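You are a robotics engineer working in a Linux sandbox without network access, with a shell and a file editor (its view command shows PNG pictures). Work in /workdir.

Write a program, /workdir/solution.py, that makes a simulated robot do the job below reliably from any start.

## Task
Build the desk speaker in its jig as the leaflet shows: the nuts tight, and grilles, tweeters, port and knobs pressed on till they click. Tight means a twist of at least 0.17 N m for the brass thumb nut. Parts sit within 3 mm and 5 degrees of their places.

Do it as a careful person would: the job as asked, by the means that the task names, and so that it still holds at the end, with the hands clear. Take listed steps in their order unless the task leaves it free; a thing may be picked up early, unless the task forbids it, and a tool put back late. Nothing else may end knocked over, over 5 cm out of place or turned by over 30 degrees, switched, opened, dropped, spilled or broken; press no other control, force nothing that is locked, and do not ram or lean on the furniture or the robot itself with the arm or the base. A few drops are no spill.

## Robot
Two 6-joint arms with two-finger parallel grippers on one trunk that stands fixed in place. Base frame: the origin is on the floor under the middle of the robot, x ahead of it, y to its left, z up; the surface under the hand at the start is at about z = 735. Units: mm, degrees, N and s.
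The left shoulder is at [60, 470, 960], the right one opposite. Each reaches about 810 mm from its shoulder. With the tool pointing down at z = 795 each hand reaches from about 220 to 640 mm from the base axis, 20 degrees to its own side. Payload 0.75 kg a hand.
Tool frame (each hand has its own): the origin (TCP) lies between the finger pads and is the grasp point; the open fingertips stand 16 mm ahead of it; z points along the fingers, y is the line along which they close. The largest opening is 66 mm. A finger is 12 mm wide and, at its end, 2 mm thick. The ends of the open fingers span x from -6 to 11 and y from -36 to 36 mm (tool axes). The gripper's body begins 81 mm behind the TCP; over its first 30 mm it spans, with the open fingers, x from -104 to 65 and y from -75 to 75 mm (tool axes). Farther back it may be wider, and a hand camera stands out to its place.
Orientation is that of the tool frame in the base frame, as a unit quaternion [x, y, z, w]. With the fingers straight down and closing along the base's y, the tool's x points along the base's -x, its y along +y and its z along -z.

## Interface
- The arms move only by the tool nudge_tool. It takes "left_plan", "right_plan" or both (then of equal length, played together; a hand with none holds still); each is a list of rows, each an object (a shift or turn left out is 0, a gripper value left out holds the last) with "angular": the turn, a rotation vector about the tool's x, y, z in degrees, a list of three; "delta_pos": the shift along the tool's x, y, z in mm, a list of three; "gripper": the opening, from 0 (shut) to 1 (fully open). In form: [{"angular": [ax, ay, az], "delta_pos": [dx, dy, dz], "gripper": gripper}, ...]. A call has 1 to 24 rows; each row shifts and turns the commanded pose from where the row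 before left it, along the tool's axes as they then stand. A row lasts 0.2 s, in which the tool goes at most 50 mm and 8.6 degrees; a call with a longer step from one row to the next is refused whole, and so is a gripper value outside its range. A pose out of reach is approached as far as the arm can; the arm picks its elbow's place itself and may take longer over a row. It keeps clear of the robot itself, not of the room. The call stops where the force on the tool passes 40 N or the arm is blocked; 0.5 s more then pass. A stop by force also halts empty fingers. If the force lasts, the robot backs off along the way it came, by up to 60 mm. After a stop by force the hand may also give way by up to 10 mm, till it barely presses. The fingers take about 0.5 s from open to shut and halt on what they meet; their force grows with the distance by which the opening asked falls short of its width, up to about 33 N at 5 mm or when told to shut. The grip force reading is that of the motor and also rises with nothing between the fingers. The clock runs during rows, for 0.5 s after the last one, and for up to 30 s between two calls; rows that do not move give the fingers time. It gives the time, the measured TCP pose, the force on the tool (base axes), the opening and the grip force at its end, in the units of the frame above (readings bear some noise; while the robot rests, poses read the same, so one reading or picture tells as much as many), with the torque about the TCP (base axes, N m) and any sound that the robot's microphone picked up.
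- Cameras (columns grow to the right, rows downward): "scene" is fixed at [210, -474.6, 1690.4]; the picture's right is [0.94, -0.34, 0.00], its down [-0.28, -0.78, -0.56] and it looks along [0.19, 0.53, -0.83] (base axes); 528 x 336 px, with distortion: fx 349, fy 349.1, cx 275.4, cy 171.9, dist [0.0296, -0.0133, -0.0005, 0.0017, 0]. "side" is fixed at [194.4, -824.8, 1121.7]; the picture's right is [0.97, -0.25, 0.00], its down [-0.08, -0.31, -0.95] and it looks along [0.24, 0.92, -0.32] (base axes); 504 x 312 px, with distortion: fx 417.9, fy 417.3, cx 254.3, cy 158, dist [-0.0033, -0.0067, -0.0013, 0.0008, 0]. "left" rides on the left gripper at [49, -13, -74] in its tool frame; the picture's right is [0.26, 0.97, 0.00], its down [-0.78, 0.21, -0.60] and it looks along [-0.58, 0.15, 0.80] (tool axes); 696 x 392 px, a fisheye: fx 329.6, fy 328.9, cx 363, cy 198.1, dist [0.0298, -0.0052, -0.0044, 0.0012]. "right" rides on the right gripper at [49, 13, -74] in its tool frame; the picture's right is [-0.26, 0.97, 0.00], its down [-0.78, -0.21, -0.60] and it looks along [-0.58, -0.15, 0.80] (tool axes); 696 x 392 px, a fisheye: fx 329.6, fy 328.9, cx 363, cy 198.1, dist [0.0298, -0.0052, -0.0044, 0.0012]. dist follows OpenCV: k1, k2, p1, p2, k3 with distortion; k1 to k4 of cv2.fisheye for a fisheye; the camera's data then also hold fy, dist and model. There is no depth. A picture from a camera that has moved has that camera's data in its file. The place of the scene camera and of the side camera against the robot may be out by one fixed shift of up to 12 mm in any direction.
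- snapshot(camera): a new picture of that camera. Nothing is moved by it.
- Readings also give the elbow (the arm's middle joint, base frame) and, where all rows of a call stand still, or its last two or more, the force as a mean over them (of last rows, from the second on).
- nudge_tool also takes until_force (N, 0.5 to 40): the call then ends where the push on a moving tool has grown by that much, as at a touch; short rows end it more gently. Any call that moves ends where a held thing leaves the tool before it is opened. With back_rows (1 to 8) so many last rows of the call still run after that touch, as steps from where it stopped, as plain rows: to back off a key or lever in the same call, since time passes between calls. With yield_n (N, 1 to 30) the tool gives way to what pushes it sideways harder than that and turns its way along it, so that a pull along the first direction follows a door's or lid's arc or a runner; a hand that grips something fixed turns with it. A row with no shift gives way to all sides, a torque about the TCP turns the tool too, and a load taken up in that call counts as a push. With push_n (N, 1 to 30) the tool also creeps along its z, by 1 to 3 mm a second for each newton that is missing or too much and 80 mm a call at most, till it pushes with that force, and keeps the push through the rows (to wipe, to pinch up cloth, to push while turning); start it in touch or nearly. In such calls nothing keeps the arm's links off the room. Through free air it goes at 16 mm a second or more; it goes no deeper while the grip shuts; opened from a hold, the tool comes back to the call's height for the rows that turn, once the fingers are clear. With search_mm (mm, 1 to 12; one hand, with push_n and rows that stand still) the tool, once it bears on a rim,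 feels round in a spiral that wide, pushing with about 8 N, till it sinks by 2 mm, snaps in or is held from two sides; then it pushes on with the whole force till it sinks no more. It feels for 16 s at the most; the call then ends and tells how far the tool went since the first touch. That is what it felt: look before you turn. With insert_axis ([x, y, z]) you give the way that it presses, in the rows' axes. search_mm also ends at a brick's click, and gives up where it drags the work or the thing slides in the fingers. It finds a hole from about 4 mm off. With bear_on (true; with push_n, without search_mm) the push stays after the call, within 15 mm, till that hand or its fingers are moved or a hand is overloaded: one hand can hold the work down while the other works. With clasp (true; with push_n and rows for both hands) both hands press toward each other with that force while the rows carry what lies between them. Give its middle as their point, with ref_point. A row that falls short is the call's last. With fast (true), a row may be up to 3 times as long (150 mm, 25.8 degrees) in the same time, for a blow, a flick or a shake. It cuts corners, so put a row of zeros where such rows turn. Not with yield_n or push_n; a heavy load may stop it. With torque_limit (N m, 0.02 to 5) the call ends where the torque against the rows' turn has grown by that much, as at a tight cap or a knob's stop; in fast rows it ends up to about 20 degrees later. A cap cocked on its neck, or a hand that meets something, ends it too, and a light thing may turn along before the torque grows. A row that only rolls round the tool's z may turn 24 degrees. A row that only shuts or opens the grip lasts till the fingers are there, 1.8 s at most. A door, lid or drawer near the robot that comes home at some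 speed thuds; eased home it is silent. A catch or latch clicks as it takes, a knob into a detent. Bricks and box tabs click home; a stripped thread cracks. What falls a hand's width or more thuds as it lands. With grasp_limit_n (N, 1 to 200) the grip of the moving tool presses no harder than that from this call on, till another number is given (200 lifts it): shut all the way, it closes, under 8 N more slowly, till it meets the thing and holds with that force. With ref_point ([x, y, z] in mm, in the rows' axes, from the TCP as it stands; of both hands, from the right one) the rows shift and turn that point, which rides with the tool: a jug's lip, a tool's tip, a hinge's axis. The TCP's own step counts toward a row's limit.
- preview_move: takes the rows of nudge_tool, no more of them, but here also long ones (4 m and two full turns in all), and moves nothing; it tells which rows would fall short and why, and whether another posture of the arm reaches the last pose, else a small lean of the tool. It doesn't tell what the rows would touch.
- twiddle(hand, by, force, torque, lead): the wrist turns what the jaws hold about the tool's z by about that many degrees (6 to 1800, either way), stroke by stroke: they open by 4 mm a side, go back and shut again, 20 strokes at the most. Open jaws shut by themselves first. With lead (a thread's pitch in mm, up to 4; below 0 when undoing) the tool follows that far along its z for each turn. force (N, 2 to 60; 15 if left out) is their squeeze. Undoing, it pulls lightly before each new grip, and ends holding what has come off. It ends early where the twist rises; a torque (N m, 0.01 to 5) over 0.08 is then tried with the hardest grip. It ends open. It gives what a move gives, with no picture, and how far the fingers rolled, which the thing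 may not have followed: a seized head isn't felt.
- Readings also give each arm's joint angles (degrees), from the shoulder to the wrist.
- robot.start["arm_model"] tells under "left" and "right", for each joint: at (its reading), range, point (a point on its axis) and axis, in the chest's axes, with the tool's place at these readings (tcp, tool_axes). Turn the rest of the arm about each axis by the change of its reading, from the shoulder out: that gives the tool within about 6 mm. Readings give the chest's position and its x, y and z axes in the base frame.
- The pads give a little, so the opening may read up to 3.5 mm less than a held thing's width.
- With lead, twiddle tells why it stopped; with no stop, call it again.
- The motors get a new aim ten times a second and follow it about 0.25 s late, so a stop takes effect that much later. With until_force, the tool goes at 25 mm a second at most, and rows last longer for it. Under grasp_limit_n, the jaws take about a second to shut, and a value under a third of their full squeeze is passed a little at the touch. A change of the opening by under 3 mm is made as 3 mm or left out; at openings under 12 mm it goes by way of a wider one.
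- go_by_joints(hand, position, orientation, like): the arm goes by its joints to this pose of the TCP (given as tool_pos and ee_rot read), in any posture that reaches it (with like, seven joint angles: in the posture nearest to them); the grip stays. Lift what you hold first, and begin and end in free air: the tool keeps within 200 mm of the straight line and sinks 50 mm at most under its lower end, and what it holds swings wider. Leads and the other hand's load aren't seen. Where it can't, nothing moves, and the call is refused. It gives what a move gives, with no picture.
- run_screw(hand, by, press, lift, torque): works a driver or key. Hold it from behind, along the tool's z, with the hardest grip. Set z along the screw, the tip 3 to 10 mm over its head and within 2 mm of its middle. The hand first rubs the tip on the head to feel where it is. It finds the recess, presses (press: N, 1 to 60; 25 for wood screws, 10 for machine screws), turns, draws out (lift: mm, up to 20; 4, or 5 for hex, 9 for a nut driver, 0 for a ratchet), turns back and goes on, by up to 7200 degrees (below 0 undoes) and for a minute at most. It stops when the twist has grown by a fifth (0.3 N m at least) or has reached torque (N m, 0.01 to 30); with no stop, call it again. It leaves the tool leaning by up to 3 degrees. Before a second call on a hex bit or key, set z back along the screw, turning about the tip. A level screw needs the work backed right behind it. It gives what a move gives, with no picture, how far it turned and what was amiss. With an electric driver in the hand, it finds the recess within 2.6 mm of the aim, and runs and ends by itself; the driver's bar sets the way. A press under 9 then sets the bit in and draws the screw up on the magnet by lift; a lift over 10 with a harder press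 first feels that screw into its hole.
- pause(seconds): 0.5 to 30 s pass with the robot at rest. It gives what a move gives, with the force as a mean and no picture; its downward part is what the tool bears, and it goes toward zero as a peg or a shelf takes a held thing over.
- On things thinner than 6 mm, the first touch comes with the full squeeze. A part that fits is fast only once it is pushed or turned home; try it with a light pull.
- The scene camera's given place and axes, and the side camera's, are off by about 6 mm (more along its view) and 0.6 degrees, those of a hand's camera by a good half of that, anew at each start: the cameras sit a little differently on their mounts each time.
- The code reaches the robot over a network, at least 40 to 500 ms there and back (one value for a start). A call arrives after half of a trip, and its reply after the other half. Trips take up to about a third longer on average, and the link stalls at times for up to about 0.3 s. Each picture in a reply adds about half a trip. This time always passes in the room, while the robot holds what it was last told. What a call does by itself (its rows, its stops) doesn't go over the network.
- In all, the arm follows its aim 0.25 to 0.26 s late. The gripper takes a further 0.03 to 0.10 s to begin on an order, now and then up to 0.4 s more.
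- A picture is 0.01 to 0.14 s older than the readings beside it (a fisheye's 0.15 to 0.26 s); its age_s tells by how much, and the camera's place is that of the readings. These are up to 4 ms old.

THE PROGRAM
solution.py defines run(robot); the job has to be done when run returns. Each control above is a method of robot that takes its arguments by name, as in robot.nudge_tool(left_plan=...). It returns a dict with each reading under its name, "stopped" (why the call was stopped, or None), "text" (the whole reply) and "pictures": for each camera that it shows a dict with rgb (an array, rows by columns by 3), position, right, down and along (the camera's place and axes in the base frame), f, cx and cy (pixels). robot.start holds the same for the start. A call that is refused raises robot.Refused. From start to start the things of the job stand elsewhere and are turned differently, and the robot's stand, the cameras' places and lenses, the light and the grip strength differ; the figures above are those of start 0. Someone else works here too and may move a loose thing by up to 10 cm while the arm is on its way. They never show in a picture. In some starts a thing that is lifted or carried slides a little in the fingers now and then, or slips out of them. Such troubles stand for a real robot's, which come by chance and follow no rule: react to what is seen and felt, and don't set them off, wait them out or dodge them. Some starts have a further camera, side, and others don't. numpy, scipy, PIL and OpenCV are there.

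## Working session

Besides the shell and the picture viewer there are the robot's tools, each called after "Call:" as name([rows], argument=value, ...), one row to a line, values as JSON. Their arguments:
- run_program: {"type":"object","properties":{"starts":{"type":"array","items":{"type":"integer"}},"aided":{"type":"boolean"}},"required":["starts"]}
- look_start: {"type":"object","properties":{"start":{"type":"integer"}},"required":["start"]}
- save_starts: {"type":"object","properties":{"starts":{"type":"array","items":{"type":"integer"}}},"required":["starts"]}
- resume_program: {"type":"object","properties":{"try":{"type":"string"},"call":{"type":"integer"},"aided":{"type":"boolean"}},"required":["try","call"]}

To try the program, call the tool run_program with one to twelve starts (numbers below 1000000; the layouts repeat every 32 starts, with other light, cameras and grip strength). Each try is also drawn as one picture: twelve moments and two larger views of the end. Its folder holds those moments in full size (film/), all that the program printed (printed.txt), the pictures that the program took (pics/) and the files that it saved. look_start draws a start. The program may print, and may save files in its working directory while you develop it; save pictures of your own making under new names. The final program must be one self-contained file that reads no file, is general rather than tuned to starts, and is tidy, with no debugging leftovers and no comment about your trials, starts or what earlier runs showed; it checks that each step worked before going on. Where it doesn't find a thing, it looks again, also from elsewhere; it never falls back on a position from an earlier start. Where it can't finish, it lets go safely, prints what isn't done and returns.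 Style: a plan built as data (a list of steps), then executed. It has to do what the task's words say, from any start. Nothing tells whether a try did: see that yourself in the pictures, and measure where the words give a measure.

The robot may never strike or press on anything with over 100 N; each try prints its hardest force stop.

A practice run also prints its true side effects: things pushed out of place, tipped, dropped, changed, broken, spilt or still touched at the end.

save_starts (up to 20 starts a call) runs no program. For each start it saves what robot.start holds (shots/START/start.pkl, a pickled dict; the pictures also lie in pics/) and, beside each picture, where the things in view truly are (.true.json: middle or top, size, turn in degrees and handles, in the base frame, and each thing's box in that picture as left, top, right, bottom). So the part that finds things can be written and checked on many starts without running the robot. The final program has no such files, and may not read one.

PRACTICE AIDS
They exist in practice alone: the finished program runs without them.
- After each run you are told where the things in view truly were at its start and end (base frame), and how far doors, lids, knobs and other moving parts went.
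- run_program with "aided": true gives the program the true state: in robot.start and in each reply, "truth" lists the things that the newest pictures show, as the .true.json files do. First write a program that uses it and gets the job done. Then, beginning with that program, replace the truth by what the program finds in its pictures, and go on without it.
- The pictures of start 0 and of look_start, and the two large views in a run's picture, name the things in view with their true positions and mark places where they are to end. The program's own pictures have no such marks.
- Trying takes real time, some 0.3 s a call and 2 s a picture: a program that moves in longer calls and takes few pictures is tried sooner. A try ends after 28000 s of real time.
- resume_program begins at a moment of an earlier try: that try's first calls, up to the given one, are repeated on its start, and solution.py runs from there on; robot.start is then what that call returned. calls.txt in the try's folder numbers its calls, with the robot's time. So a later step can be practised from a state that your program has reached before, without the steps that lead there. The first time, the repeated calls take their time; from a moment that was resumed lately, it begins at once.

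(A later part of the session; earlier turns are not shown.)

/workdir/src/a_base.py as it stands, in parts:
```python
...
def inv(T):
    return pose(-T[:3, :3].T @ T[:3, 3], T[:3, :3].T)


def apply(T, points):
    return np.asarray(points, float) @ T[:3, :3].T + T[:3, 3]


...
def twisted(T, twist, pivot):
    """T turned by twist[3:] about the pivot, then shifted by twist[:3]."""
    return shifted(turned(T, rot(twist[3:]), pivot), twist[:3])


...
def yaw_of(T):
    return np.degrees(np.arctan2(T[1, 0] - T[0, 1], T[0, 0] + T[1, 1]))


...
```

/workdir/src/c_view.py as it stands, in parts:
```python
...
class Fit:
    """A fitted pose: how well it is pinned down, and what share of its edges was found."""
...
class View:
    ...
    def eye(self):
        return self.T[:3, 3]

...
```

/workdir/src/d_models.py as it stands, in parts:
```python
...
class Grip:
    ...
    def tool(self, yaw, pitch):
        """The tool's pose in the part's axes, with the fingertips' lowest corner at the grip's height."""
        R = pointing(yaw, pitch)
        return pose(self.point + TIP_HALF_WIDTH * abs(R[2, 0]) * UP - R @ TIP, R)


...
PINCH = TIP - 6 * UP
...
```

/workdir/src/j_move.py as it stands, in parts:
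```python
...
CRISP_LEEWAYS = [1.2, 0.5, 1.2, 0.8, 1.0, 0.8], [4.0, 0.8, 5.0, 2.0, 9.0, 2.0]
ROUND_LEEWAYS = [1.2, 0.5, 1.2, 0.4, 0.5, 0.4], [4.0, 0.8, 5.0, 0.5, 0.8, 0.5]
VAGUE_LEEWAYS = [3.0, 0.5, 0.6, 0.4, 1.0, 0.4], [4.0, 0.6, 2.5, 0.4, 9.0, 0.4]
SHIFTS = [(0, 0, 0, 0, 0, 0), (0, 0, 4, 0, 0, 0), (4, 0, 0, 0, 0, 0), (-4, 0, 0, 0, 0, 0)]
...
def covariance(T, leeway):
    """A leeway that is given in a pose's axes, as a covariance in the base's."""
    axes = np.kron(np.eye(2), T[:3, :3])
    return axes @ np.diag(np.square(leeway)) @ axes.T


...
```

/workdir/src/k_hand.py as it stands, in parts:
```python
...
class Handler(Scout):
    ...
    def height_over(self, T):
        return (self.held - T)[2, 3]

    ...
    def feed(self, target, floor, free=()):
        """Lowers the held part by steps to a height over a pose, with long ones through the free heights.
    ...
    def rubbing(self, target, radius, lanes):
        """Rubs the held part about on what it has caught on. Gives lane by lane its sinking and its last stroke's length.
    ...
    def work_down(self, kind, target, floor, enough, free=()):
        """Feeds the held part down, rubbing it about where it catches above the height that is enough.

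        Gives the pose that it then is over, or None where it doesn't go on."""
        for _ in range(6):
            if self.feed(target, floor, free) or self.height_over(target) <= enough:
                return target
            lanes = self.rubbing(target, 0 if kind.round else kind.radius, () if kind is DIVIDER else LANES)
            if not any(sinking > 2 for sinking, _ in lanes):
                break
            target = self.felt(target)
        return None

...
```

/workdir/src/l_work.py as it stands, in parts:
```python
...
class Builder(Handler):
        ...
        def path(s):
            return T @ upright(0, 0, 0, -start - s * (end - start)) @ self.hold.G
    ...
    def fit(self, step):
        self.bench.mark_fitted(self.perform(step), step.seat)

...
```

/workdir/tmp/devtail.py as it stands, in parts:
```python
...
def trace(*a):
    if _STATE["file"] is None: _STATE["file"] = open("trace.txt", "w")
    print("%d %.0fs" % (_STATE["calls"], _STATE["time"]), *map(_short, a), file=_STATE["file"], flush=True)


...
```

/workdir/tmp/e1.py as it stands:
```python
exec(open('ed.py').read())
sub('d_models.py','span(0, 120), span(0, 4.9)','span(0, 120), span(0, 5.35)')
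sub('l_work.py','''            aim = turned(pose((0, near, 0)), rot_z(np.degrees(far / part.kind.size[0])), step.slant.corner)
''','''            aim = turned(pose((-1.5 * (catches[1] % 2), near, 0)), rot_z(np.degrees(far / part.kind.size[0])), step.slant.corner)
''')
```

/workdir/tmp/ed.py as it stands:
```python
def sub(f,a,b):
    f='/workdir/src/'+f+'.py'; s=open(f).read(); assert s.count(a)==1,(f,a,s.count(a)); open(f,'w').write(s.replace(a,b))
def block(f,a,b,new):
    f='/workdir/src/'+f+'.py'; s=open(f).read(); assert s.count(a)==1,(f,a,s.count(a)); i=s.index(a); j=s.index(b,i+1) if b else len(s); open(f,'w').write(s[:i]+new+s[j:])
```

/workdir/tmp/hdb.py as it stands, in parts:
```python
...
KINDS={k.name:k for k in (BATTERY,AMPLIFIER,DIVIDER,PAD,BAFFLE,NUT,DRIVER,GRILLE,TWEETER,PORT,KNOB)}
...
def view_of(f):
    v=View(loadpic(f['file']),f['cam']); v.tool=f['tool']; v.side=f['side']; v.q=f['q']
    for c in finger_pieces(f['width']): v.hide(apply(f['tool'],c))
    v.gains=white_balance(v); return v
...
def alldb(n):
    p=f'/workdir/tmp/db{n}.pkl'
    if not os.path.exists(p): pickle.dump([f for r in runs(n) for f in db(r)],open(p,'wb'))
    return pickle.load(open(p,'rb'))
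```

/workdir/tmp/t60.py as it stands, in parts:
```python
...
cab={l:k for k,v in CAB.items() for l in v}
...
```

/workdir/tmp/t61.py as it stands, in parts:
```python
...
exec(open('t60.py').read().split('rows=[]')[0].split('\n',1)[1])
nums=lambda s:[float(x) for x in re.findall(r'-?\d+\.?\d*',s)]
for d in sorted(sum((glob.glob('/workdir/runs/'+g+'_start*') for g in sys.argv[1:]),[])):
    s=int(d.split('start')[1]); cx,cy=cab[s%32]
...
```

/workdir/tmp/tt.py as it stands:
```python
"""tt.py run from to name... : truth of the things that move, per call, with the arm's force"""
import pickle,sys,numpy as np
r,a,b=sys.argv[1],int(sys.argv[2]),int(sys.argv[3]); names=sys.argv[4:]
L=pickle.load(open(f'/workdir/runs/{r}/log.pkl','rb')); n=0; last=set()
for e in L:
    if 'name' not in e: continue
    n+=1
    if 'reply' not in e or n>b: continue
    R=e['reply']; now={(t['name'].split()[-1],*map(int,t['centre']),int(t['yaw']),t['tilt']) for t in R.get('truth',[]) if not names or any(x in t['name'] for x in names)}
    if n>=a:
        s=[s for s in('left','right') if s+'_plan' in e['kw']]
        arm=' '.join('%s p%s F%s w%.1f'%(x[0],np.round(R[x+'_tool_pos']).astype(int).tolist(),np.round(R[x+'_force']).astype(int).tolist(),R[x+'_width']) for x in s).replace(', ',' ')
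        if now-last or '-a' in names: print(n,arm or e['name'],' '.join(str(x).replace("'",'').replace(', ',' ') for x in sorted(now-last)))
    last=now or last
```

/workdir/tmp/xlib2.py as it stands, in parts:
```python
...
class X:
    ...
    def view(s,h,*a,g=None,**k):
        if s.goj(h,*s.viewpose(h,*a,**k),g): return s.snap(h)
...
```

```bash
cd /workdir/tmp; sed -i "s/\.py'/'/; s/open('ed')/open('ed.py')/" e1.py; python e1.py; awk '$1>=806 && $1<=836' ../runs/018_start37/trace.txt | cut -c1-150 | grep -vE "SAID go_by|host|down|sight"; python tt.py 018_start37 812 836 grille driver | cut -c1-150
```

```text
806 1631s scrub 1.50 0.46 -4.58 10.57 [0.34 0.94 0.04]
807 1633s scrub 0 1.27 3.62 11.69 [-0.18 -0.05 -0.02]
808 1636s scrub -1.50 -1.23 -2.84 11.13 [0.34 0.61 -0.01]
809 1638s scrub -3 -2.34 3.90 11.74 [-0.16 -0.16 0.33]
810 1640s scrub -1 -3.15 -5.03 10.07 [0.50 0.98 -0.04]
811 1642s feed 5.57 [2.71 -0.53 9.75 -0.03 -0.51 0.11]
812 1643s lean [0.31 -0.18 9.85 0.04 -0.03 -0.02]
813 1646s scrub 0 -0.28 3.49 9.97 [-0.44 -0.14 -0.08]
814 1648s scrub 1.50 0.69 -3.61 10.10 [0.38 0.59 0.14]
815 1651s scrub 0 1.09 4.40 9.40 [-0.16 -0.21 0.28]
816 1653s scrub -1.50 -1.39 -3.90 10.06 [0.28 0.52 0.19]
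817 1656s scrub -3 -1.55 4.13 10.48 [-0.16 -0.35 0.37]
818 1658s scrub -1 -2.87 -4.06 9.90 [0.08 0.49 -0.02]
819 1660s scrub 1 0.21 3.71 9.08 [-0.28 -0.08 -0.10]
820 1663s scrub 3 1.37 -4.42 10.14 [0.18 0.61 0.06]
821 1665s scrub 1 3.19 4.76 9.87 [-0.37 -0.15 0.38]
822 1668s scrub -2 -1.15 -3.34 9.89 [0.26 0.45 0.11]
827 1676s held grille 0.72 106 [-0.01 -0.03 -0.21 0.02 0.05 -0.00] 0.72 [-0.01 -0.03 -0.22 -0.00 0.08 0.00]
828 1678s feed 23.30 [2.41 -0.63 24.2 -0.10 -0.29 0.14]
829 1680s feed 19.75 [1.33 0.01 19.9 0.20 -0.15 0.13]
830 1682s feed 15.40 [0.78 -0.51 16.2 0.05 -0.05 0.13]
831 1683s feed 11.73 [0.49 -0.09 12.9 0.16 0.01 0.12]
832 1685s feed 8.41 [0.63 0.04 9.22 0.17 0.01 0.14]
833 1687s feed 4.72 [0.84 -0.48 6.69 0.02 -0.07 0.14]
834 1688s feed 2.19 [0.39 0.42 1.64 0.23 0.06 0.15]
835 1690s feed -2.86 [0.94 -1.03 1.19 -0.02 -0.12 0.07]
836 1692s TROUBLE grille it does not go in
836 1692s LEG grille 1.31 click_in left 0 0 [344.6 -0.29 736.0] -60.00 [514.0 110.3 813.0] -104.73
812 l p[507 103 844] F[10 -8 -2] w56.9 (grille 507 109 830 57 3)
813 l p[509 101 844] F[-9 7 2] w56.9 (driver 512 107 807 -147 0) (grille 509 107 830 57 3)
814 l p[505 106 844] F[10 -8 0] w56.9 (grille 504 112 830 57 2)
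815 l p[511 101 843] F[-8 7 0] w56.9 (driver 512 107 807 -146 0) (grille 510 107 829 57 3)
816 l p[503 104 844] F[4 -3 -1] w56.9 (driver 510 108 807 -147 0) (driver 512 -48 807 37 0) (grille 503 110 830 57 2)
817 l p[509 99 844] F[-10 8 2] w56.9 (driver 511 107 807 -149 0) (grille 508 105 831 57 3)
818 l p[502 104 844] F[10 -9 0] w56.9 (grille 502 109 830 57 2)
819 l p[510 101 843] F[-9 6 1] w56.9 (driver 512 107 807 -150 0) (grille 510 107 829 57 3)
820 l p[505 107 844] F[10 -9 -1] w56.9 (driver 511 108 807 -150 0) (grille 504 113 830 57 2)
821 l p[512 103 844] F[-9 9 2] w56.9 (driver 512 107 807 -147 0) (grille 512 109 830 57 3)
822 l p[504 104 844] F[10 -8 -1] w56.9 (driver 510 108 807 -146 0) (grille 503 110 830 57 2)
823 l p[505 102 858] F[3 -3 -4] w56.9 (grille 505 108 844 57 2)
824 l p[507 102 869] F[2 -2 -4] w56.9 (grille 506 108 855 57 2)
825 l p[343 -9 869] F[-1 6 2] w56.9 (grille 344 -2 855 42 3)
826 l p[341 -10 784] F[1 0 4] w56.9 (grille 343 -3 770 42 3)
828 l p[342 -10 780] F[0 2 2] w56.9 (grille 344 -2 766 42 3)
829 l p[342 -9 776] F[-1 3 2] w56.9 (grille 343 -1 762 42 3)
830 l p[341 -10 772] F[-1 1 2] w56.9 (grille 343 -1 758 42 3)
831 l p[341 -9 769] F[0 1 3] w56.9 (grille 343 -1 755 42 3)
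832 l p[341 -9 765] F[-1 1 3] w56.9 (grille 343 -1 751 42 3)
833 l p[341 -10 763] F[1 0 1] w56.9 (grille 343 -1 749 42 3)
834 l p[340 -9 758] F[-2 4 4] w56.9 (grille 342 -1 744 42 3)
835 l p[341 -10 757] F[-4 8 8] w56.9 (grille 343 -1 743 42 2)
836 l p[342 -11 779] F[0 -1 -5] w63.9 (grille 342 -1 742 42 0)
```

```bash
cd /workdir/tmp; awk '$1>=725 && $1<=806' ../runs/018_start37/trace.txt | cut -c1-150 | grep -E "LEG|held|host|line|sight|shut|feed|lean" | tail -52; python tt.py 018_start37 745 800 grille | cut -c1-150 | head -20;  ls ../runs/018_start37/o07[4-9]* ../runs/018_start37/o08[0-4]* | xargs -n1 basename | tr '\n' ' '
```

```text
725 1480s feed 8.00 [-0.30 -0.10 5.99 0.11 0.28 -0.09]
726 1481s feed 1.49 [-0.45 0.54 0.63 0.06 -0.01 -0.16]
727 1483s feed -2.00 [0.91 1.32 0.44 0.27 -0.37 -0.12]
730 1487s host 0.85 543 [-1.12 -0.44 1.21 -0.53 -0.04 -0.37]
730 1487s LEG grille 6.20 set_down right 0 0 [396.8 -158.8 735.0] 45.00 [342.4 0.00 735.0] 60.00
732 1491s sight grille 0.85 153 0.73 [0.39 -0.64 1.45 -0.06 -0.14 -0.00]
734 1494s sight grille 0.86 151 0.64 [0.10 -0.10 0.06 -0.17 0.04 0.00]
736 1498s shut 57.40 33.40 [-1.51 0.34 0.26]
740 1504s held grille 0.89 133 [1.30 0.12 0.17 -0.06 0.30 0.00] 0.89 [1.30 0.12 0.15 -0.07 0.37 0.00]
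741 1506s feed 4.00 [-0.49 -0.03 3.81 0.00 0.26 -0.12]
742 1507s feed -0.69 [-0.54 -0.21 0.26 0.17 -0.01 -0.22]
743 1509s feed -3.50 [0.46 0.57 0.37 0.21 -0.06 -0.13]
744 1511s LEG grille 1.20 click_in left 8 0 [342.9 0.57 735.0] -60.00 [514.0 110.3 813.0] -44.73
748 1521s sight grille 0.79 147 0.75 [1.68 -1.18 1.44 0.03 0.02 -0.00]
750 1524s sight grille 0.81 145 0.71 [-0.18 0.59 0.15 0.01 -0.05 0.00]
752 1528s shut 56.90 33.20 [-0.51 0.91 0.01]
757 1535s held grille 0.63 94 [0.06 0.45 -0.70 0.45 1.14 -0.07] 0.77 [0.16 0.19 -1.29 0.38 2.11 -0.06]
757 1535s host 0.84 155 [0.64 0.03 0.78 0.03 -0.08 0.08]
757 1535s line up [-0.75 -0.35 -5.47 -1.33 -1.67 0.02]
759 1537s held grille 0.74 111 [0.02 -0.05 -0.16 0.08 0.29 -0.01] 0.75 [0.03 -0.07 -0.20 0.07 0.39 -0.01]
759 1537s host 0.82 148 [0.71 -0.15 0.58 0.09 -0.16 0.10]
759 1537s line up [-1.71 0.52 -3.32 -0.17 -0.28 -0.12]
760 1539s feed 13.81 [2.02 -0.26 16.3 0.10 -0.14 -0.03]
761 1541s lean [0.07 -0.21 14.9 0.12 0.07 0.00]
764 1547s feed 7.50 [2.11 -0.30 11.5 0.04 -0.20 0.11]
765 1548s lean [1.57 -0.74 11.6 -0.11 -0.10 0.17]
777 1575s held grille 0.62 92 [0.72 0.38 -0.97 -0.04 1.21 0.02] 0.72 [1.07 0.17 0.02 0.87 3.45 -0.18]
777 1575s host 0.80 246 [1.18 -0.50 1.48 0.11 0.31 0.10]
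777 1575s line up [9.35 -6.50 -7.28 -1.39 -1.05 -0.26]
779 1577s held grille 0.70 104 [0.16 -0.26 -0.57 0.05 0.84 -0.01] 0.70 [0.22 -0.34 -0.74 -0.04 1.11 0.01]
779 1577s host 0.80 143 [0.73 -0.09 0.78 0.10 -0.08 0.07]
779 1577s line up [-1.85 1.23 -2.48 -0.47 -0.83 -0.26]
780 1580s feed 12.94 [2.83 -0.45 15.2 0.07 -0.09 0.08]
781 1582s feed 10.72 [2.25 -0.44 13.5 -0.01 -0.25 0.05]
782 1583s lean [0.93 -0.36 12.9 -0.02 0.00 0.07]
785 1589s feed 6.07 [2.14 -0.91 10.8 -0.30 -0.48 0.28]
786 1590s lean [-2.25 1.39 10.3 0.23 0.58 0.17]
798 1617s held grille 0.74 109 [0.09 -0.09 -0.19 -0.01 0.29 0.00] 0.75 [0.25 -0.02 1.49 0.63 1.72 -0.15]
798 1617s host 0.78 242 [1.07 0.14 1.48 0.16 0.31 0.13]
798 1617s line up [6.17 -5.46 -6.95 -0.51 -0.43 -0.52]
800 1619s held grille 0.70 103 [0.03 -0.04 -0.08 -0.12 0.10 0.03] 0.71 [0.02 -0.04 -0.07 -0.21 0.14 0.05]
800 1619s host 0.81 145 [0.80 0.06 0.88 0.11 -0.10 0.06]
800 1619s line up [-1.51 0.99 -2.52 -0.05 -0.23 -0.13]
801 1622s feed 13.01 [2.21 -0.25 16.1 0.09 -0.25 -0.18]
802 1623s lean [-0.94 1.09 13.2 0.24 0.38 -0.11]
803 1624s feed 8.74 [1.30 -0.69 12.4 0.03 -0.17 -0.16]
804 1626s lean [0.58 -0.32 11.7 -0.02 0.01 0.16]
752 l p[341 -7 758] F[-2 3 3] w56.9 (grille 342 1 743 41 1)
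753 l p[342 -7 784] F[0 -1 -5] w56.9 (grille 343 0 769 41 1)
754 l p[344 -8 871] F[1 -1 -6] w56.9 (grille 344 -1 855 41 1)
755 l p[515 104 873] F[-11 9 -1] w56.9 (grille 514 108 858 56 0)
756 l p[515 102 856] F[2 -1 2] w56.9 (grille 514 107 841 56 1)
758 l p[515 102 853] F[11 -10 -2] w56.9 (grille 515 107 838 56 3)
760 l p[515 102 851] F[11 -9 -2] w56.9 (grille 515 107 836 56 3)
761 l p[513 102 850] F[9 -6 -2] w56.9 (grille 513 107 835 56 3)
762 l p[516 100 850] F[-9 8 0] w56.9 (grille 516 105 834 56 3)
763 l p[509 106 847] F[12 -9 -2] w56.9 (grille 509 111 832 56 2)
764 l p[511 106 847] F[11 -8 -1] w56.9 (grille 511 111 831 56 3)
765 l p[510 106 847] F[8 -7 -2] w56.9 (grille 510 111 831 56 3)
766 l p[511 104 846] F[-9 8 1] w56.9 (grille 511 109 831 56 3)
767 l p[506 109 845] F[11 -9 -1] w56.9 (grille 504 115 831 57 2)
768 l p[512 105 845] F[-8 8 1] w56.9 (grille 511 111 831 57 1)
769 l p[505 108 845] F[11 -9 0] w56.9 (grille 504 114 831 57 1)
770 l p[510 102 845] F[-8 7 1] w56.9 (grille 509 108 831 57 1)
771 l p[503 107 845] F[11 -9 0] w56.9 (grille 502 113 831 57 1)
772 l p[512 104 845] F[-9 7 0] w56.9 (grille 512 110 831 57 1)
773 l p[507 111 845] F[12 -9 -1] w56.9 (grille 506 118 831 57 1)
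o0740_held.jpg o0748_sight.jpg o0750_sight.jpg o0757_held.jpg o0757_host.jpg o0759_held.jpg o0759_host.jpg o0777_held.jpg o0777_host.jpg o0779_held.jpg o0779_host.jpg o0798_held.jpg o0798_host.jpg o0800_held.jpg o0800_host.jpg o0827_held.jpg o0839_sight.jpg o0841_sight.jpg o0848_held.jpg o0848_host.jpg 
```

```bash
cd /workdir/tmp; cat > d4.py <<'E'
from hdb import *
exec(open('t60.py').read().split('rows=[]')[0].split('\n',1)[1])
MID={'grille':9,'tweeter':11,'driver':15,'nut':6.5}
p='d4.pkl'
if not os.path.exists(p):
    cases=[]
    for n in ('016','017','018'):
        D=alldb(n)
        for i,f in enumerate(D[:-1]):
            if f['fit']=='held' and f.get('name') in MID and f['leg'][2]!='set_down' and f['true'] and D[i+1]['fit']=='host' and f['true']['tilt']<14 and f['first']:
                s=int(f['run'].split('start')[1]); f['cab']=np.array([*cab[s%32],735.]); f['host']=D[i+1]['poses'][0]; cases.append(f)
    pickle.dump(cases,open(p,'wb'))
cases=pickle.load(open(p,'rb'))
def err(f,T):
    C=f['host']; c=apply(inv(C)@T,(0,0,MID[f['name']])); t=np.array(f['true']['centre'])-f['cab']
    R=(inv(C)@T)[:3,:3]
    return np.r_[c-t,np.degrees(np.arccos(min(1,R[2,2]))),f['true']['tilt']]
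def variant(view,f,leeways,margin=.12,shape=None):
    shape=shape or KINDS[f['name']].shape
    T,pads=f['prior'],apply(view.tool,PINCH); axes=np.kron(np.eye(2),view.tool[:3,:3])
    tight,loose=(covariance(view.tool,l) for l in leeways)
    best=max(Fit(T,share=0.3),view.fit(shape,T,tight,pads,(),(8,5,3,2)),key=lambda fit:fit.share)
    slid=max((view.fit(shape,twisted(T,axes@tw,pads),loose,pads,(),(12,8,5,3,2),T) for tw in SHIFTS),key=lambda fit:fit.share)
    return (slid if slid.share>best.share+margin else best).T
V={'now':ROUND_LEEWAYS,'pin':([1.2,.5,1.2,.05,.05,.05],[4,.8,5,.05,.05,.05]),'mid':([1.2,.5,1.2,.2,.2,.05],[4,.8,5,.2,.2,.05])}
if __name__=='__main__':
  for name in MID:
    E={k:[] for k in ['prior',*V]}
    for f in cases:
        if f['name']!=name: continue
        v=view_of(f); E['prior'].append(err(f,f['prior']))
        for k,a in V.items(): E[k].append(err(f,variant(v,f,a)))
    print(name,len(E['now']),'true tilts',np.bincount(np.array(E['now'])[:,4].astype(int)))
    for k in E: e=np.array(E[k]); print('  ',k,'median',np.median(e,0).round(1)[:4],'sd',e.std(0).round(2)[:3],'max',abs(e-np.median(e,0)).max(0).round(1)[:3],'tilt err',(e[:,3]-e[:,4]).mean().round(2),(e[:,3]-e[:,4]).std().round(2),abs(e[:,3]-e[:,4]).max().round(1))
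E
time python d4.py
```

```text
grille 91 true tilts [45 32 10  4]
   prior median [-0.3  0.9  1.3  0.6] sd [4.1  3.85 3.56] max [12.9 10.8  8.5] tilt err 0.11 0.96 2.8
   now median [-0.3  0.9  1.7  0.8] sd [4.04 3.79 3.66] max [12.9 11.8  8.3] tilt err 0.31 0.9 2.6
   pin median [-0.3  0.9  1.8  0.6] sd [4.04 3.85 3.63] max [12.9 11.3  8.3] tilt err 0.11 0.96 2.8
   mid median [-0.3  0.9  1.8  0.7] sd [4.07 3.83 3.64] max [12.9 11.3  8.3] tilt err 0.12 0.95 2.8
tweeter 33 true tilts [ 6 16  5  3  2  0  0  0  0  0  0  1]
   prior median [ 0.3  0.9 -1.1  0.5] sd [2.71 3.99 3.12] max [ 7.9 10.2  7.9] tilt err -1.03 2.06 10.7
   now median [-0.1  0.6 -0.5  0.5] sd [2.7  4.18 2.86] max [ 8.8 11.6  7.1] tilt err -0.98 2.09 10.9
   pin median [ 0.   0.6 -0.5  0.5] sd [2.71 4.17 2.86] max [ 9.  11.6  7.2] tilt err -1.03 2.06 10.8
   mid median [-0.   0.6 -0.5  0.5] sd [2.71 4.17 2.86] max [ 9.  11.6  7.2] tilt err -1.03 2.07 10.8
driver 86 true tilts [48 34  2  1  1]
   prior median [ 0.6  1.  -1.3  0.6] sd [4.02 4.12 3.63] max [11.1 15.7 11.7] tilt err 0.44 1.71 12.7
   now median [ 0.6  0.9 -0.7  0.6] sd [3.9  4.13 3.49] max [10.8 15.8 10.9] tilt err 0.57 1.61 12.8
   pin median [ 0.6  1.  -0.7  0.6] sd [3.92 4.13 3.56] max [10.9 15.8 11. ] tilt err 0.44 1.71 12.7
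   mid median [ 0.6  0.9 -0.7  0.5] sd [3.91 4.13 3.56] max [10.8 15.8 11. ] tilt err 0.45 1.71 12.7
nut 169 true tilts [69 86  8  3  1  2]
   prior median [-0.2  0.4 -0.1  0.4] sd [2.76 2.56 2.65] max [11.  10.5  9.7] tilt err 0.12 2.5 19.7
   now median [-0.3  0.4  0.3  0.5] sd [2.68 2.49 2.48] max [10.3 11.1  9.8] tilt err 0.2 2.5 19.8
   pin median [-0.3  0.4  0.4  0.4] sd [2.71 2.49 2.51] max [11.3 11.1  9.9] tilt err 0.12 2.5 19.7
   mid median [-0.3  0.4  0.4  0.4] sd [2.71 2.49 2.51] max [11.  11.1  9.9] tilt err 0.13 2.51 19.7
real	1m5.044s
user	1m3.395s
sys	0m0.291s
```

```bash
cd /workdir/tmp; cat > d5.py <<'E'
from d4 import *
for f in [f for f in cases if f['name']=='grille'][:14]:
    print(f['run'],f['call'],f['side'],f['true']['centre'],f['cab'],f['host'][:3,3].round(1),yaw_of(f['host']).round(1),f['poses'][0][:3,3].round(1),err(f,f['poses'][0]).round(1))
E
python d5.py
```

```text
016_start6 967 left [514.0, 110.0, 836.0] [530.  30. 735.] [522.8  32.3 734.9] 0.7 [505.2 113.1 830.2] [0.3 0.9 3.2 2.6 1. ]
016_start6 992 right [514.0, -46.0, 838.0] [530.  30. 735.] [522.7  33.1 735. ] 0.5 [507.1 -42.6 831. ] [-1.   0.3  1.9  0.9  0. ]
016_start8 870 left [461.0, 108.0, 836.0] [480.  30. 735.] [477.6  29.4 734.4] -0.3 [459.4 108.2 829.7] [0.8 0.7 2.9 3.7 1. ]
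016_start8 892 right [462.0, -47.0, 840.0] [480.  30. 735.] [479.1  26.2 734.8] -0.5 [460.6 -49.4 832.9] [0.5 0.7 1.8 0.5 0. ]
016_start11 664 left [463.0, 158.0, 836.0] [480.  80. 735.] [474.9  82.9 735.9] 0.6 [457.6 161.3 829.6] [0.8 0.6 1.8 0.4 0. ]
016_start11 684 right [463.0, 3.0, 838.0] [480.  80. 735.] [472.4  84.2 735.5] 0.9 [455.9   6.9 831.7] [0.1 0.3 2.6 0.3 0. ]
016_start13 933 left [512.0, 205.0, 835.0] [530. 130. 735.] [527.9 126.4 735.3] -0.1 [510.6 201.4 828.4] [0.6 0.5 1.6 0.5 0. ]
016_start13 961 right [513.0, 55.0, 836.0] [530. 130. 735.] [526.9 123.3 734.5] -0.5 [508.2  48.9 828.9] [-0.6 -0.1  2.1  0.6  0. ]
016_start14 1824 left [463.0, 157.0, 837.0] [480.  80. 735.] [480.8  86.2 740.5] 2.3 [454.1 160.9 831.8] [-5.5 -2.6 -0.9  4.   0. ]
016_start14 1848 left [464.0, 159.0, 838.0] [480.  80. 735.] [481.2  84.2 740.6] 1.9 [456.3 161.5 831.6] [-5.3 -2.6 -1.5  1.2  0. ]
016_start14 1872 left [462.0, 157.0, 838.0] [480.  80. 735.] [477.3  75.6 746.2] 1.7 [454.6 162.  832.6] [-0.9  6.  -4.4  5.5  1. ]
016_start14 1895 left [462.0, 160.0, 838.0] [480.  80. 735.] [479.2  84.4 730.6] 5.9 [455.6 162.9 831.5] [2.4 2.1 5.6 0.7 0. ]
016_start14 1978 right [460.0, 3.0, 838.0] [480.  80. 735.] [480.1  83.7 740. ] -0.3 [452.    6.  830.8] [-5.7 -2.8 -4.2  1.7  1. ]
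016_start14 2001 right [458.0, 4.0, 838.0] [480.  80. 735.] [467.2  93.9 747.3] 1.6 [450.8   6.1 831.3] [ 3.3 -6.7 -5.8  2.5  0. ]
```

```bash
cd /workdir/tmp; cat > e2.py <<'E'
exec(open('ed.py').read())
sub('j_move','ROUND_LEEWAYS = [1.2, 0.5, 1.2, 0.4, 0.5, 0.4], [4.0, 0.8, 5.0, 0.5, 0.8, 0.5]','ROUND_LEEWAYS = [1.2, 0.5, 1.2, 0.1, 0.1, 0.1], [4.0, 0.8, 5.0, 0.1, 0.1, 0.1]')
sub('k_hand','''        for _ in range(6):
            if self.feed(target, floor, free) or self.height_over(target) <= enough:
                return target
            lanes = self.rubbing(target, 0''','''        aimed = target
        for _ in range(6):
            if self.feed(target, floor, free) or self.height_over(target) <= enough:
                return target
            lanes = self.rubbing((aimed + target) / 2, 0''')
E
python e2.py; python ct.py 018_start37 915 1050 | cut -c1-1200; python tt.py 018_start37 940 975 tweeter | cut -c1-130; python ct.py 018_start48 730 850 | cut -c1-1200
```

```text
 sight(q0.74 0.5 0.9 1.9 0) sight(q0.54 -0.7 0.2 1.5 0) shut31.0 f4/3 f-2/0 f-4/0
929 1850s tweeter 1.9 click_in left 16 0 [367.6 -59.9 735.0] -60.0 [570.0 110.6 802.5] -14.7 sight(q0.78 2.0 -1.6 1.5 0) sight(q0.61 -0.6 0.8 0.8 0) shut31.0 L f18/20 f15/18 f13/14 f10/12 f7/12 s11 s11 s10 s9 f5/9 s7 f2/6 s5 s6 s5 s6 s6 s6 s6 s7 s6 s7 held(0.32 1.0 -0.5 -2.7 0 -0.4 0) L L f17/18 f14/18 s19 s19 s18 s18 s18 s18 s19 s19 s18 s18 held(0.55 -2.8 1.3 5.0 0.1 0.4 0.1) L f15/17 f13/16 s14 f9/14 s14 s13 s13 s13 s13 s13 s13 s13 s13 s13 f19/21 f13/18 s15 f10/11 f7/9 f4/3 f-2/1 f-4/1 |1018 TROUBLE tweeter it does not go in|
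1018 2028s tweeter 3.2 click_in left 20 0 [369.5 -61.3 736.4] -29.9 [570.0 110.6 802.5] 15.2 sight(q0.71 3.8 -3.7 1.1 0) sight(q0.60 -0.5 0.1 -0.1 0) shut30.6 L L f16/18 f13/17 f8/14 s12 f8/12 s12 s12 s12 s12 s12 s12 s12 s12 s12 s12
940 l p[570 104 881] F[-12 9 -1] w31.0 (tweeter 571 108 862 116 3)
941 l p[570 104 856] F[0 -1 2] w31.0 (tweeter 571 108 837 116 3)
943 l p[570 104 854] F[15 -11 -1] w31.0 (tweeter 571 109 834 117 3)
944 l p[569 104 851] F[15 -11 -1] w31.0 (tweeter 571 108 832 117 2)
945 l p[567 103 848] F[6 -5 -1] w31.0 (tweeter 569 107 829 116 2)
946 l p[569 104 845] F[0 -1 2] w31.0 (tweeter 570 109 826 116 3)
947 l p[570 102 845] F[6 -4 10] w31.0 (tweeter 571 107 826 116 3)
948 l p[565 103 844] F[10 -9 -2] w31.0 (tweeter 566 108 826 117 4)
949 l p[567 102 844] F[-15 11 3] w31.0 (tweeter 569 106 825 117 5)
950 l p[565 104 844] F[16 -13 -2] w31.0 (tweeter 566 108 825 118 7)
951 l p[568 102 844] F[-14 11 2] w31.0 (tweeter 569 107 825 117 8)
952 l p[565 104 842] F[16 -13 -3] w30.8 (tweeter 566 109 823 117 8)
953 l p[565 103 842] F[10 -9 -1] w30.8 (tweeter 567 108 823 117 9)
954 l p[564 104 842] F[2 -2 -3] w30.8 (tweeter 566 109 823 118 8)
955 l p[565 103 840] F[-15 12 3] w30.8 (tweeter 566 108 821 117 10)
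956 l p[565 103 839] F[11 -10 -1] w30.8 (tweeter 566 108 820 117 11)
957 l p[565 104 839] F[-10 9 3] w30.8 (tweeter 566 108 820 118 10)
958 l p[566 103 839] F[-14 13 4] w30.8 (tweeter 567 108 820 118 10)
959 l p[565 105 839] F[17 -13 -2] w30.8 (tweeter 566 109 820 118 10)
960 l p[566 104 839] F[-15 12 2] w30.8 (tweeter 567 109 820 118 10)
961 l p[564 105 840] F[20 -14 -3] w30.8 (tweeter 566 109 820 118 11)
962 l p[566 103 839] F[-16 13 6] w30.8 (tweeter 568 108 820 118 10)
963 l p[564 104 840] F[19 -14 -3] w30.8 (tweeter 566 108 821 119 12)
964 l p[566 103 840] F[-16 13 5] w30.8 (tweeter 568 108 821 118 12)
965 l p[564 104 840] F[18 -14 -2] w30.8 (tweeter 566 109 821 119 12)
966 l p[566 103 840] F[-18 15 7] w30.8 (tweeter 568 107 821 118 12)
967 l p[564 104 840] F[20 -14 -3] w30.8 (tweeter 566 108 821 119 14)
968 l p[564 103 857] F[2 0 -5] w30.8 (tweeter 566 107 838 119 14)
970 l p[571 105 850] F[-12 9 0] w30.8 (tweeter 573 110 830 118 13)
972 l p[574 104 846] F[-13 9 1] w30.8 (tweeter 575 108 827 118 12)
973 l p[575 103 846] F[3 -3 9] w30.8 (tweeter 576 107 827 119 12)
974 l p[572 106 848] F[-6 4 -2] w30.8 (tweeter 573 110 829 119 11)
975 l p[575 102 846] F[-13 10 2] w30.8 (tweeter 576 106 827 119 11)
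 sight(q0.48 -0.2 0.2 -0.1 0) shut31.0 L L L f11/11 f7/11 s8 f4/9 s6 f2/6 s6 s8 s7 s7 s6 s7 s6 s8 s7 s7 L L L f12/13 f9/11 s10 s8 f4/7 s7 s9 s7 s9 s7 s10 s8 s10 s8 s9 L L f11/13 f9/13 s13 s9 f5/8 s8 s8 s8 s9 s9 s9 s9 s9 s8 s9 f21/22 f17/18 f13/14 f9/10 f5/5 f1/5 |816 TROUBLE tweeter it does not go in|
816 1750s tweeter 6.6 click_in right 24 0 [348.0 -263.8 735.3] -59.9 [517.7 6.1 802.5] 29.7 sight(q0.87 -9.9 15.6 0.3 0) sight(q0.76 -0.4 0.1 0.1 0) shut30.7 L f13/16 f7/8 f3/3 f-2/3 p11/-0.7 |835 SAID nudge_tool None heard: snap| p17/-1.9
837 1791s tweeter 3.3 click_in right -10 0 [280.0 -409.2 735.0] 15.0 [517.0 -149.9 802.5] -30.2 sight(q0.86 -0.1 -0.1 1.3 0) sight(q0.65 0.1 -0.2 0.4 0) shut31.0 L
```

```bash
cd /workdir/tmp; cat > t62.py <<'E'
"""t62.py RUN...: click_in attempts"""
import sys,glob,re
nums=lambda s:[float(x) for x in re.findall(r'-?\d+\.?\d*',s)]
import collections; tally=collections.defaultdict(collections.Counter)
for d in sorted(sum((glob.glob('/workdir/runs/'+g+'_start*') for g in sys.argv[1:]),[])):
    txt=open(d+'/trace.txt').read()
    if 'FAILED baffle' in txt or 'FAILED driver' in txt or '016_start14' in d: continue
    for leg in re.split(r'(?m)^(?=\d+ \d+s LEG)',txt)[1:]:
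        w=leg.split('\n')[0].split()
        if w[5]!='click_in' or ' shut ' not in leg: continue
        ev=[]
        for l in leg.split('\n')[1:]:
            x=l.split()
            if len(x)<3: continue
            if x[2]=='line' and ev[-1:]!=['L']: ev.append('L')
            if x[2]=='feed': ev=ev[:-1] if ev and ev[-1][0]=='f' else ev; ev.append('f%.0f'%nums(l.split('[')[1])[2])
            if x[2]=='scrub': ev.append('s%.0f'%float(x[6]))
            if x[2]=='press': ev.append('p'+x[3])
            if 'snap' in l and x[2]=='SAID': ev.append('SNAP')
            if x[2]=='seated': v=nums(' '.join(x[4:])); ev.append('seat(q%.2f %.0f %.0f %.0f t%.0f)'%(v[2],*v[3:6],(v[6]**2+v[7]**2)**.5))
            if x[2] in('LOST','TROUBLE'): ev.append(x[2]+':'+x[-1])
        s=' '.join(ev); s=re.sub(r'((?:s\d+ ){2})((?:s\d+ ){3,})',lambda m:m[1]+'..%d.. '%len(m[2].split())+m[2].split()[-1]+' ',s)
        tally[w[3]]['all']+=1; tally[w[3]]['rub']+=' s' in s.replace(' seat',''); tally[w[3]]['tips']+='seat' in s; tally[w[3]]['bad']+=':' in s
        if 'seat' in s or ':' in s or s.count('L ')>1: print(d.split('/')[-1].replace('_start',':'),w[0],w[3],w[6][0],w[7],s)
print(dict(tally))
E
python t62.py 016 017 018 | cut -c1-260
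```

```text
016:11 693 port r 28 L f34 s29 f7 s4 f2 p11 p17 seat(q0.74 0 0 2 t0) SNAP p14
016:11 749 tweeter l 0 L f12 s12 s12 s8 f4 p11 p17 seat(q0.66 -1 -0 2 t0) SNAP p14
016:13 922 grille l 0 L f8 s3 f1 p11 p17 seat(q0.71 -0 0 2 t3) SNAP p14
016:13 949 grille r 32 L f2 p11 p17 seat(q0.64 -0 -0 1 t1) SNAP p14
016:13 993 port l 0 L f36 s31 f18 s13 f13 s6 f3 p11 p17 seat(q0.67 -0 1 1 t0) SNAP p14
016:13 1032 tweeter l 8 L f10 s10 s11 ..6.. s5 f2 p11 p17 seat(q0.39 -0 0 3 t4) SNAP p14
016:13 1083 tweeter l 24 L f11 s4 f2 p11 p17 seat(q0.49 -1 1 2 t1) SNAP p14
016:20 592 grille l 8 L f10 s10 s8 f2 p11 p17 seat(q0.61 -1 0 3 t3) SNAP p14
016:20 624 grille r 16 L f10 s6 f2 p11 p17 seat(q0.74 -1 -0 2 t0) SNAP p14
016:20 655 port r 32 L f37 s31 f2 p11 p17 seat(q0.74 0 1 2 t0) SNAP p14
016:20 689 tweeter l 0 L f3 p11 p17 seat(q0.63 -0 -0 1 t1) SNAP p14
016:20 717 tweeter l 24 L f11 s7 f7 s6 s7 ..8.. s7 L f13 s12 s12 ..8.. s14 L f14 s13 s13 ..8.. s19 f0 TROUBLE:in
016:20 817 tweeter r 24 L f1 p11 p17 seat(q0.47 -1 -0 2 t2) SNAP p14
016:20 888 knob r 40 L f12 s12 s12 s12 s6 f6 s6 s6 ..8.. s7 L f12 s5 f5 SNAP p11
016:29 744 port r 20 L f36 s36 s36 ..3.. s34 f6 p11 p17 seat(q0.67 0 -0 1 t0) SNAP p14
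016:29 815 tweeter r 16 L f1 p11 p17 seat(q0.56 -3 1 4 t1) SNAP p14
016:30 788 port r 28 L f1 p11 p17 seat(q0.76 0 0 1 t0) SNAP p14
016:30 836 tweeter l 16 L f14 s11 f12 s13 s11 ..8.. s13 L f13 s14 s15 ..5.. s9 f5 p11 SNAP p17
016:30 884 tweeter r 24 L f1 p11 p17 seat(q0.50 -2 0 2 t1) SNAP p14
016:31 783 port l 0 L f44 s43 s41 f36 s36 s36 ..8.. s36 L f42 s41 s39 f37 s37 s36 ..8.. s36 L f36 s35 s34 ..8.. s36 f24 s24 s21 f19 s17 s16 f11 s11 s8 f1 TROUBLE:in
016:31 938 tweeter r 40 L f1 p11 p17 seat(q0.47 -0 -0 1 t1) SNAP p14
016:31 983 knob l 0 L f3 p11 p17 seat(q0.73 -0 1 1 t6) SNAP p14
016:6 1000 port r 28 L f37 s32 f2 p11 p17 seat(q0.79 0 -0 1 t0) p14 SNAP p22
016:6 1036 tweeter l 16 L f12 s12 s7 f5 p11 p17 seat(q0.53 -1 0 2 t2) SNAP p14
016:6 1069 knob r 40 LOST:fingers
016:8 927 tweeter l 8 L f5 p11 p17 seat(q0.59 1 -0 -0 t2) SNAP p14
016:8 955 tweeter r 16 LOST:fingers
016:8 986 tweeter r -20 L f3 p11 p17 seat(q0.52 -2 -0 2 t4) p14 p22 p28 p33 p14 p22 p28 p33 TROUBLE:click
018:33 772 grille l 0 L f2 p11 p17 seat(q0.57 -0 0 2 t2) SNAP p14
018:34 956 tweeter r 32 L f12 s10 s11 s6 f3 p11 p17 seat(q0.46 -1 -0 1 t2) SNAP p14
018:37 744 grille l 8 L f16 s15 s12 f12 s11 s10 ..8.. s10 L f14 s13 s11 f11 s10 s10 ..8.. s10 L f12 s11 s11 ..4.. s10 f10 s10 s10 ..8.. s10 f1 TROUBLE:in
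018:37 880 port r 28 L f2 p11 p17 seat(q0.68 -0 1 1 t0) p14 SNAP p22
018:37 929 tweeter l 16 L f12 s11 s11 s10 s9 f9 s7 f6 s5 s6 ..8.. s7 L f18 s19 s19 ..8.. s18 L f16 s14 f14 s14 s13 ..8.. s13 f18 s15 f1 TROUBLE:in
018:37 1018 tweeter l 20 L f14 s12 f12 s12 s12 ..8.. s12 L f12 s11 s8 f3 p11 SNAP p17
018:39 919 port r 32 L f34 s30 f29 s25 f1 p11 p17 seat(q0.56 0 1 1 t0) p14 SNAP p22
018:39 957 tweeter l 16 L f11 s9 f8 s8 s7 s6 f6 p11 p17 seat(q0.57 -2 -0 6 t9) p14 p22 p28 p33 p14 SNAP p22
018:39 1002 tweeter r 28 L f10 s8 f8 s7 s7 ..4.. s5 f5 p11 p17 seat(q0.53 -1 0 1 t1) p14 p22 p28 p33 SNAP p14
018:39 1047 knob l 40 L f14 s14 s15 ..5.. s10 f10 s10 s8 ..4.. s8 f7 s7 s8 ..8.. s8 L f14 LOST:fingers
018:39 1139 knob r 40 L f12 s6 f6 s6 s6 ..8.. s7 L f11 s7 f6 s5 s6 ..8.. s5 L f11 s5 f4 SNAP p11
018:45 828 grille l 0 L f2 p11 p17 seat(q0.62 0 0 1 t2) SNAP p14
018:45 892 port l 0 L f6 p11 p17 seat(q0.55 -0 0 1 t1) SNAP p14
018:45 957 tweeter l 24 L f12 s7 f6 p11 p17 seat(q0.52 -0 -0 1 t2) SNAP p14
018:48 724 tweeter r 28 L f11 s8 f9 s6 f6 s6 s8 ..8.. s7 L f11 s10 s8 f7 s7 s9 ..8.. s9 L f13 s13 s9 f8 s8 s8 ..8.. s9 f5 TROUBLE:in
018:51 885 port r 40 L f4 p11 p17 seat(q0.63 0 0 2 t0) SNAP p14
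018:51 958 tweeter r 32 L f3 p11 p17 seat(q0.50 -1 -0 2 t1) SNAP p14
018:51 1040 knob l 24 L f14 s9 f7 s7 s7 ..8.. s7 L f16 s17 s16 ..7.. s14 f13 s12 s15 s10 f10 s10 s12 ..8.. s12 L f12 s11 s14 ..8.. s13 f11 s11 s11 ..8.. s11 TROUBLE:in
018:55 718 grille l 0 L f1 p11 p17 seat(q0.56 -0 0 2 t2) SNAP p14
018:55 746 grille r 8 L f9 s5 f1 p11 p17 seat(q0.61 -1 -0 2 t0) SNAP p14
018:55 778 port r 24 L f37 s37 s37 ..8.. s36 L f37 s37 s34 f19 s16 f3 p11 p17 seat(q0.56 -0 0 1 t0) SNAP p14
018:55 836 tweeter l 28 L f10 s8 s7 f5 p11 p17 seat(q0.33 -1 -0 6 t9) p14 p22 p28 p33 p14 p22 p28 TROUBLE:click
018:55 877 tweeter l 0 L f15 s15 s15 ..8.. s14 L f15 s14 s16 ..8.. s16 L f15 s15 s16 ..8.. s14 f2 TROUBLE:in
018:55 948 tweeter l 0 L f16 s17 s16 ..5.. s13 f10 s10 s10 s7 f7 s7 s7 ..8.. s9 LOST:fingers
018:55 1026 tweeter r 16 L f11 s9 f9 s7 f7 s2 f2 p11 p17 seat(q0.50 1 0 0 t1) p14 p22 SNAP p28
{'grille': Counter({'all': 33, 'rub': 16, 'tips': 8, 'bad': 1}), 'port': Counter({'all': 17, 'tips': 11, 'rub': 10, 'bad': 1}), 'tweeter': Counter({'all': 37, 'rub': 21, 'tips': 18, 'bad': 8}), 'knob': Counter({'all': 31, 'rub': 17, 'bad': 3, 'tips': 1})}
```

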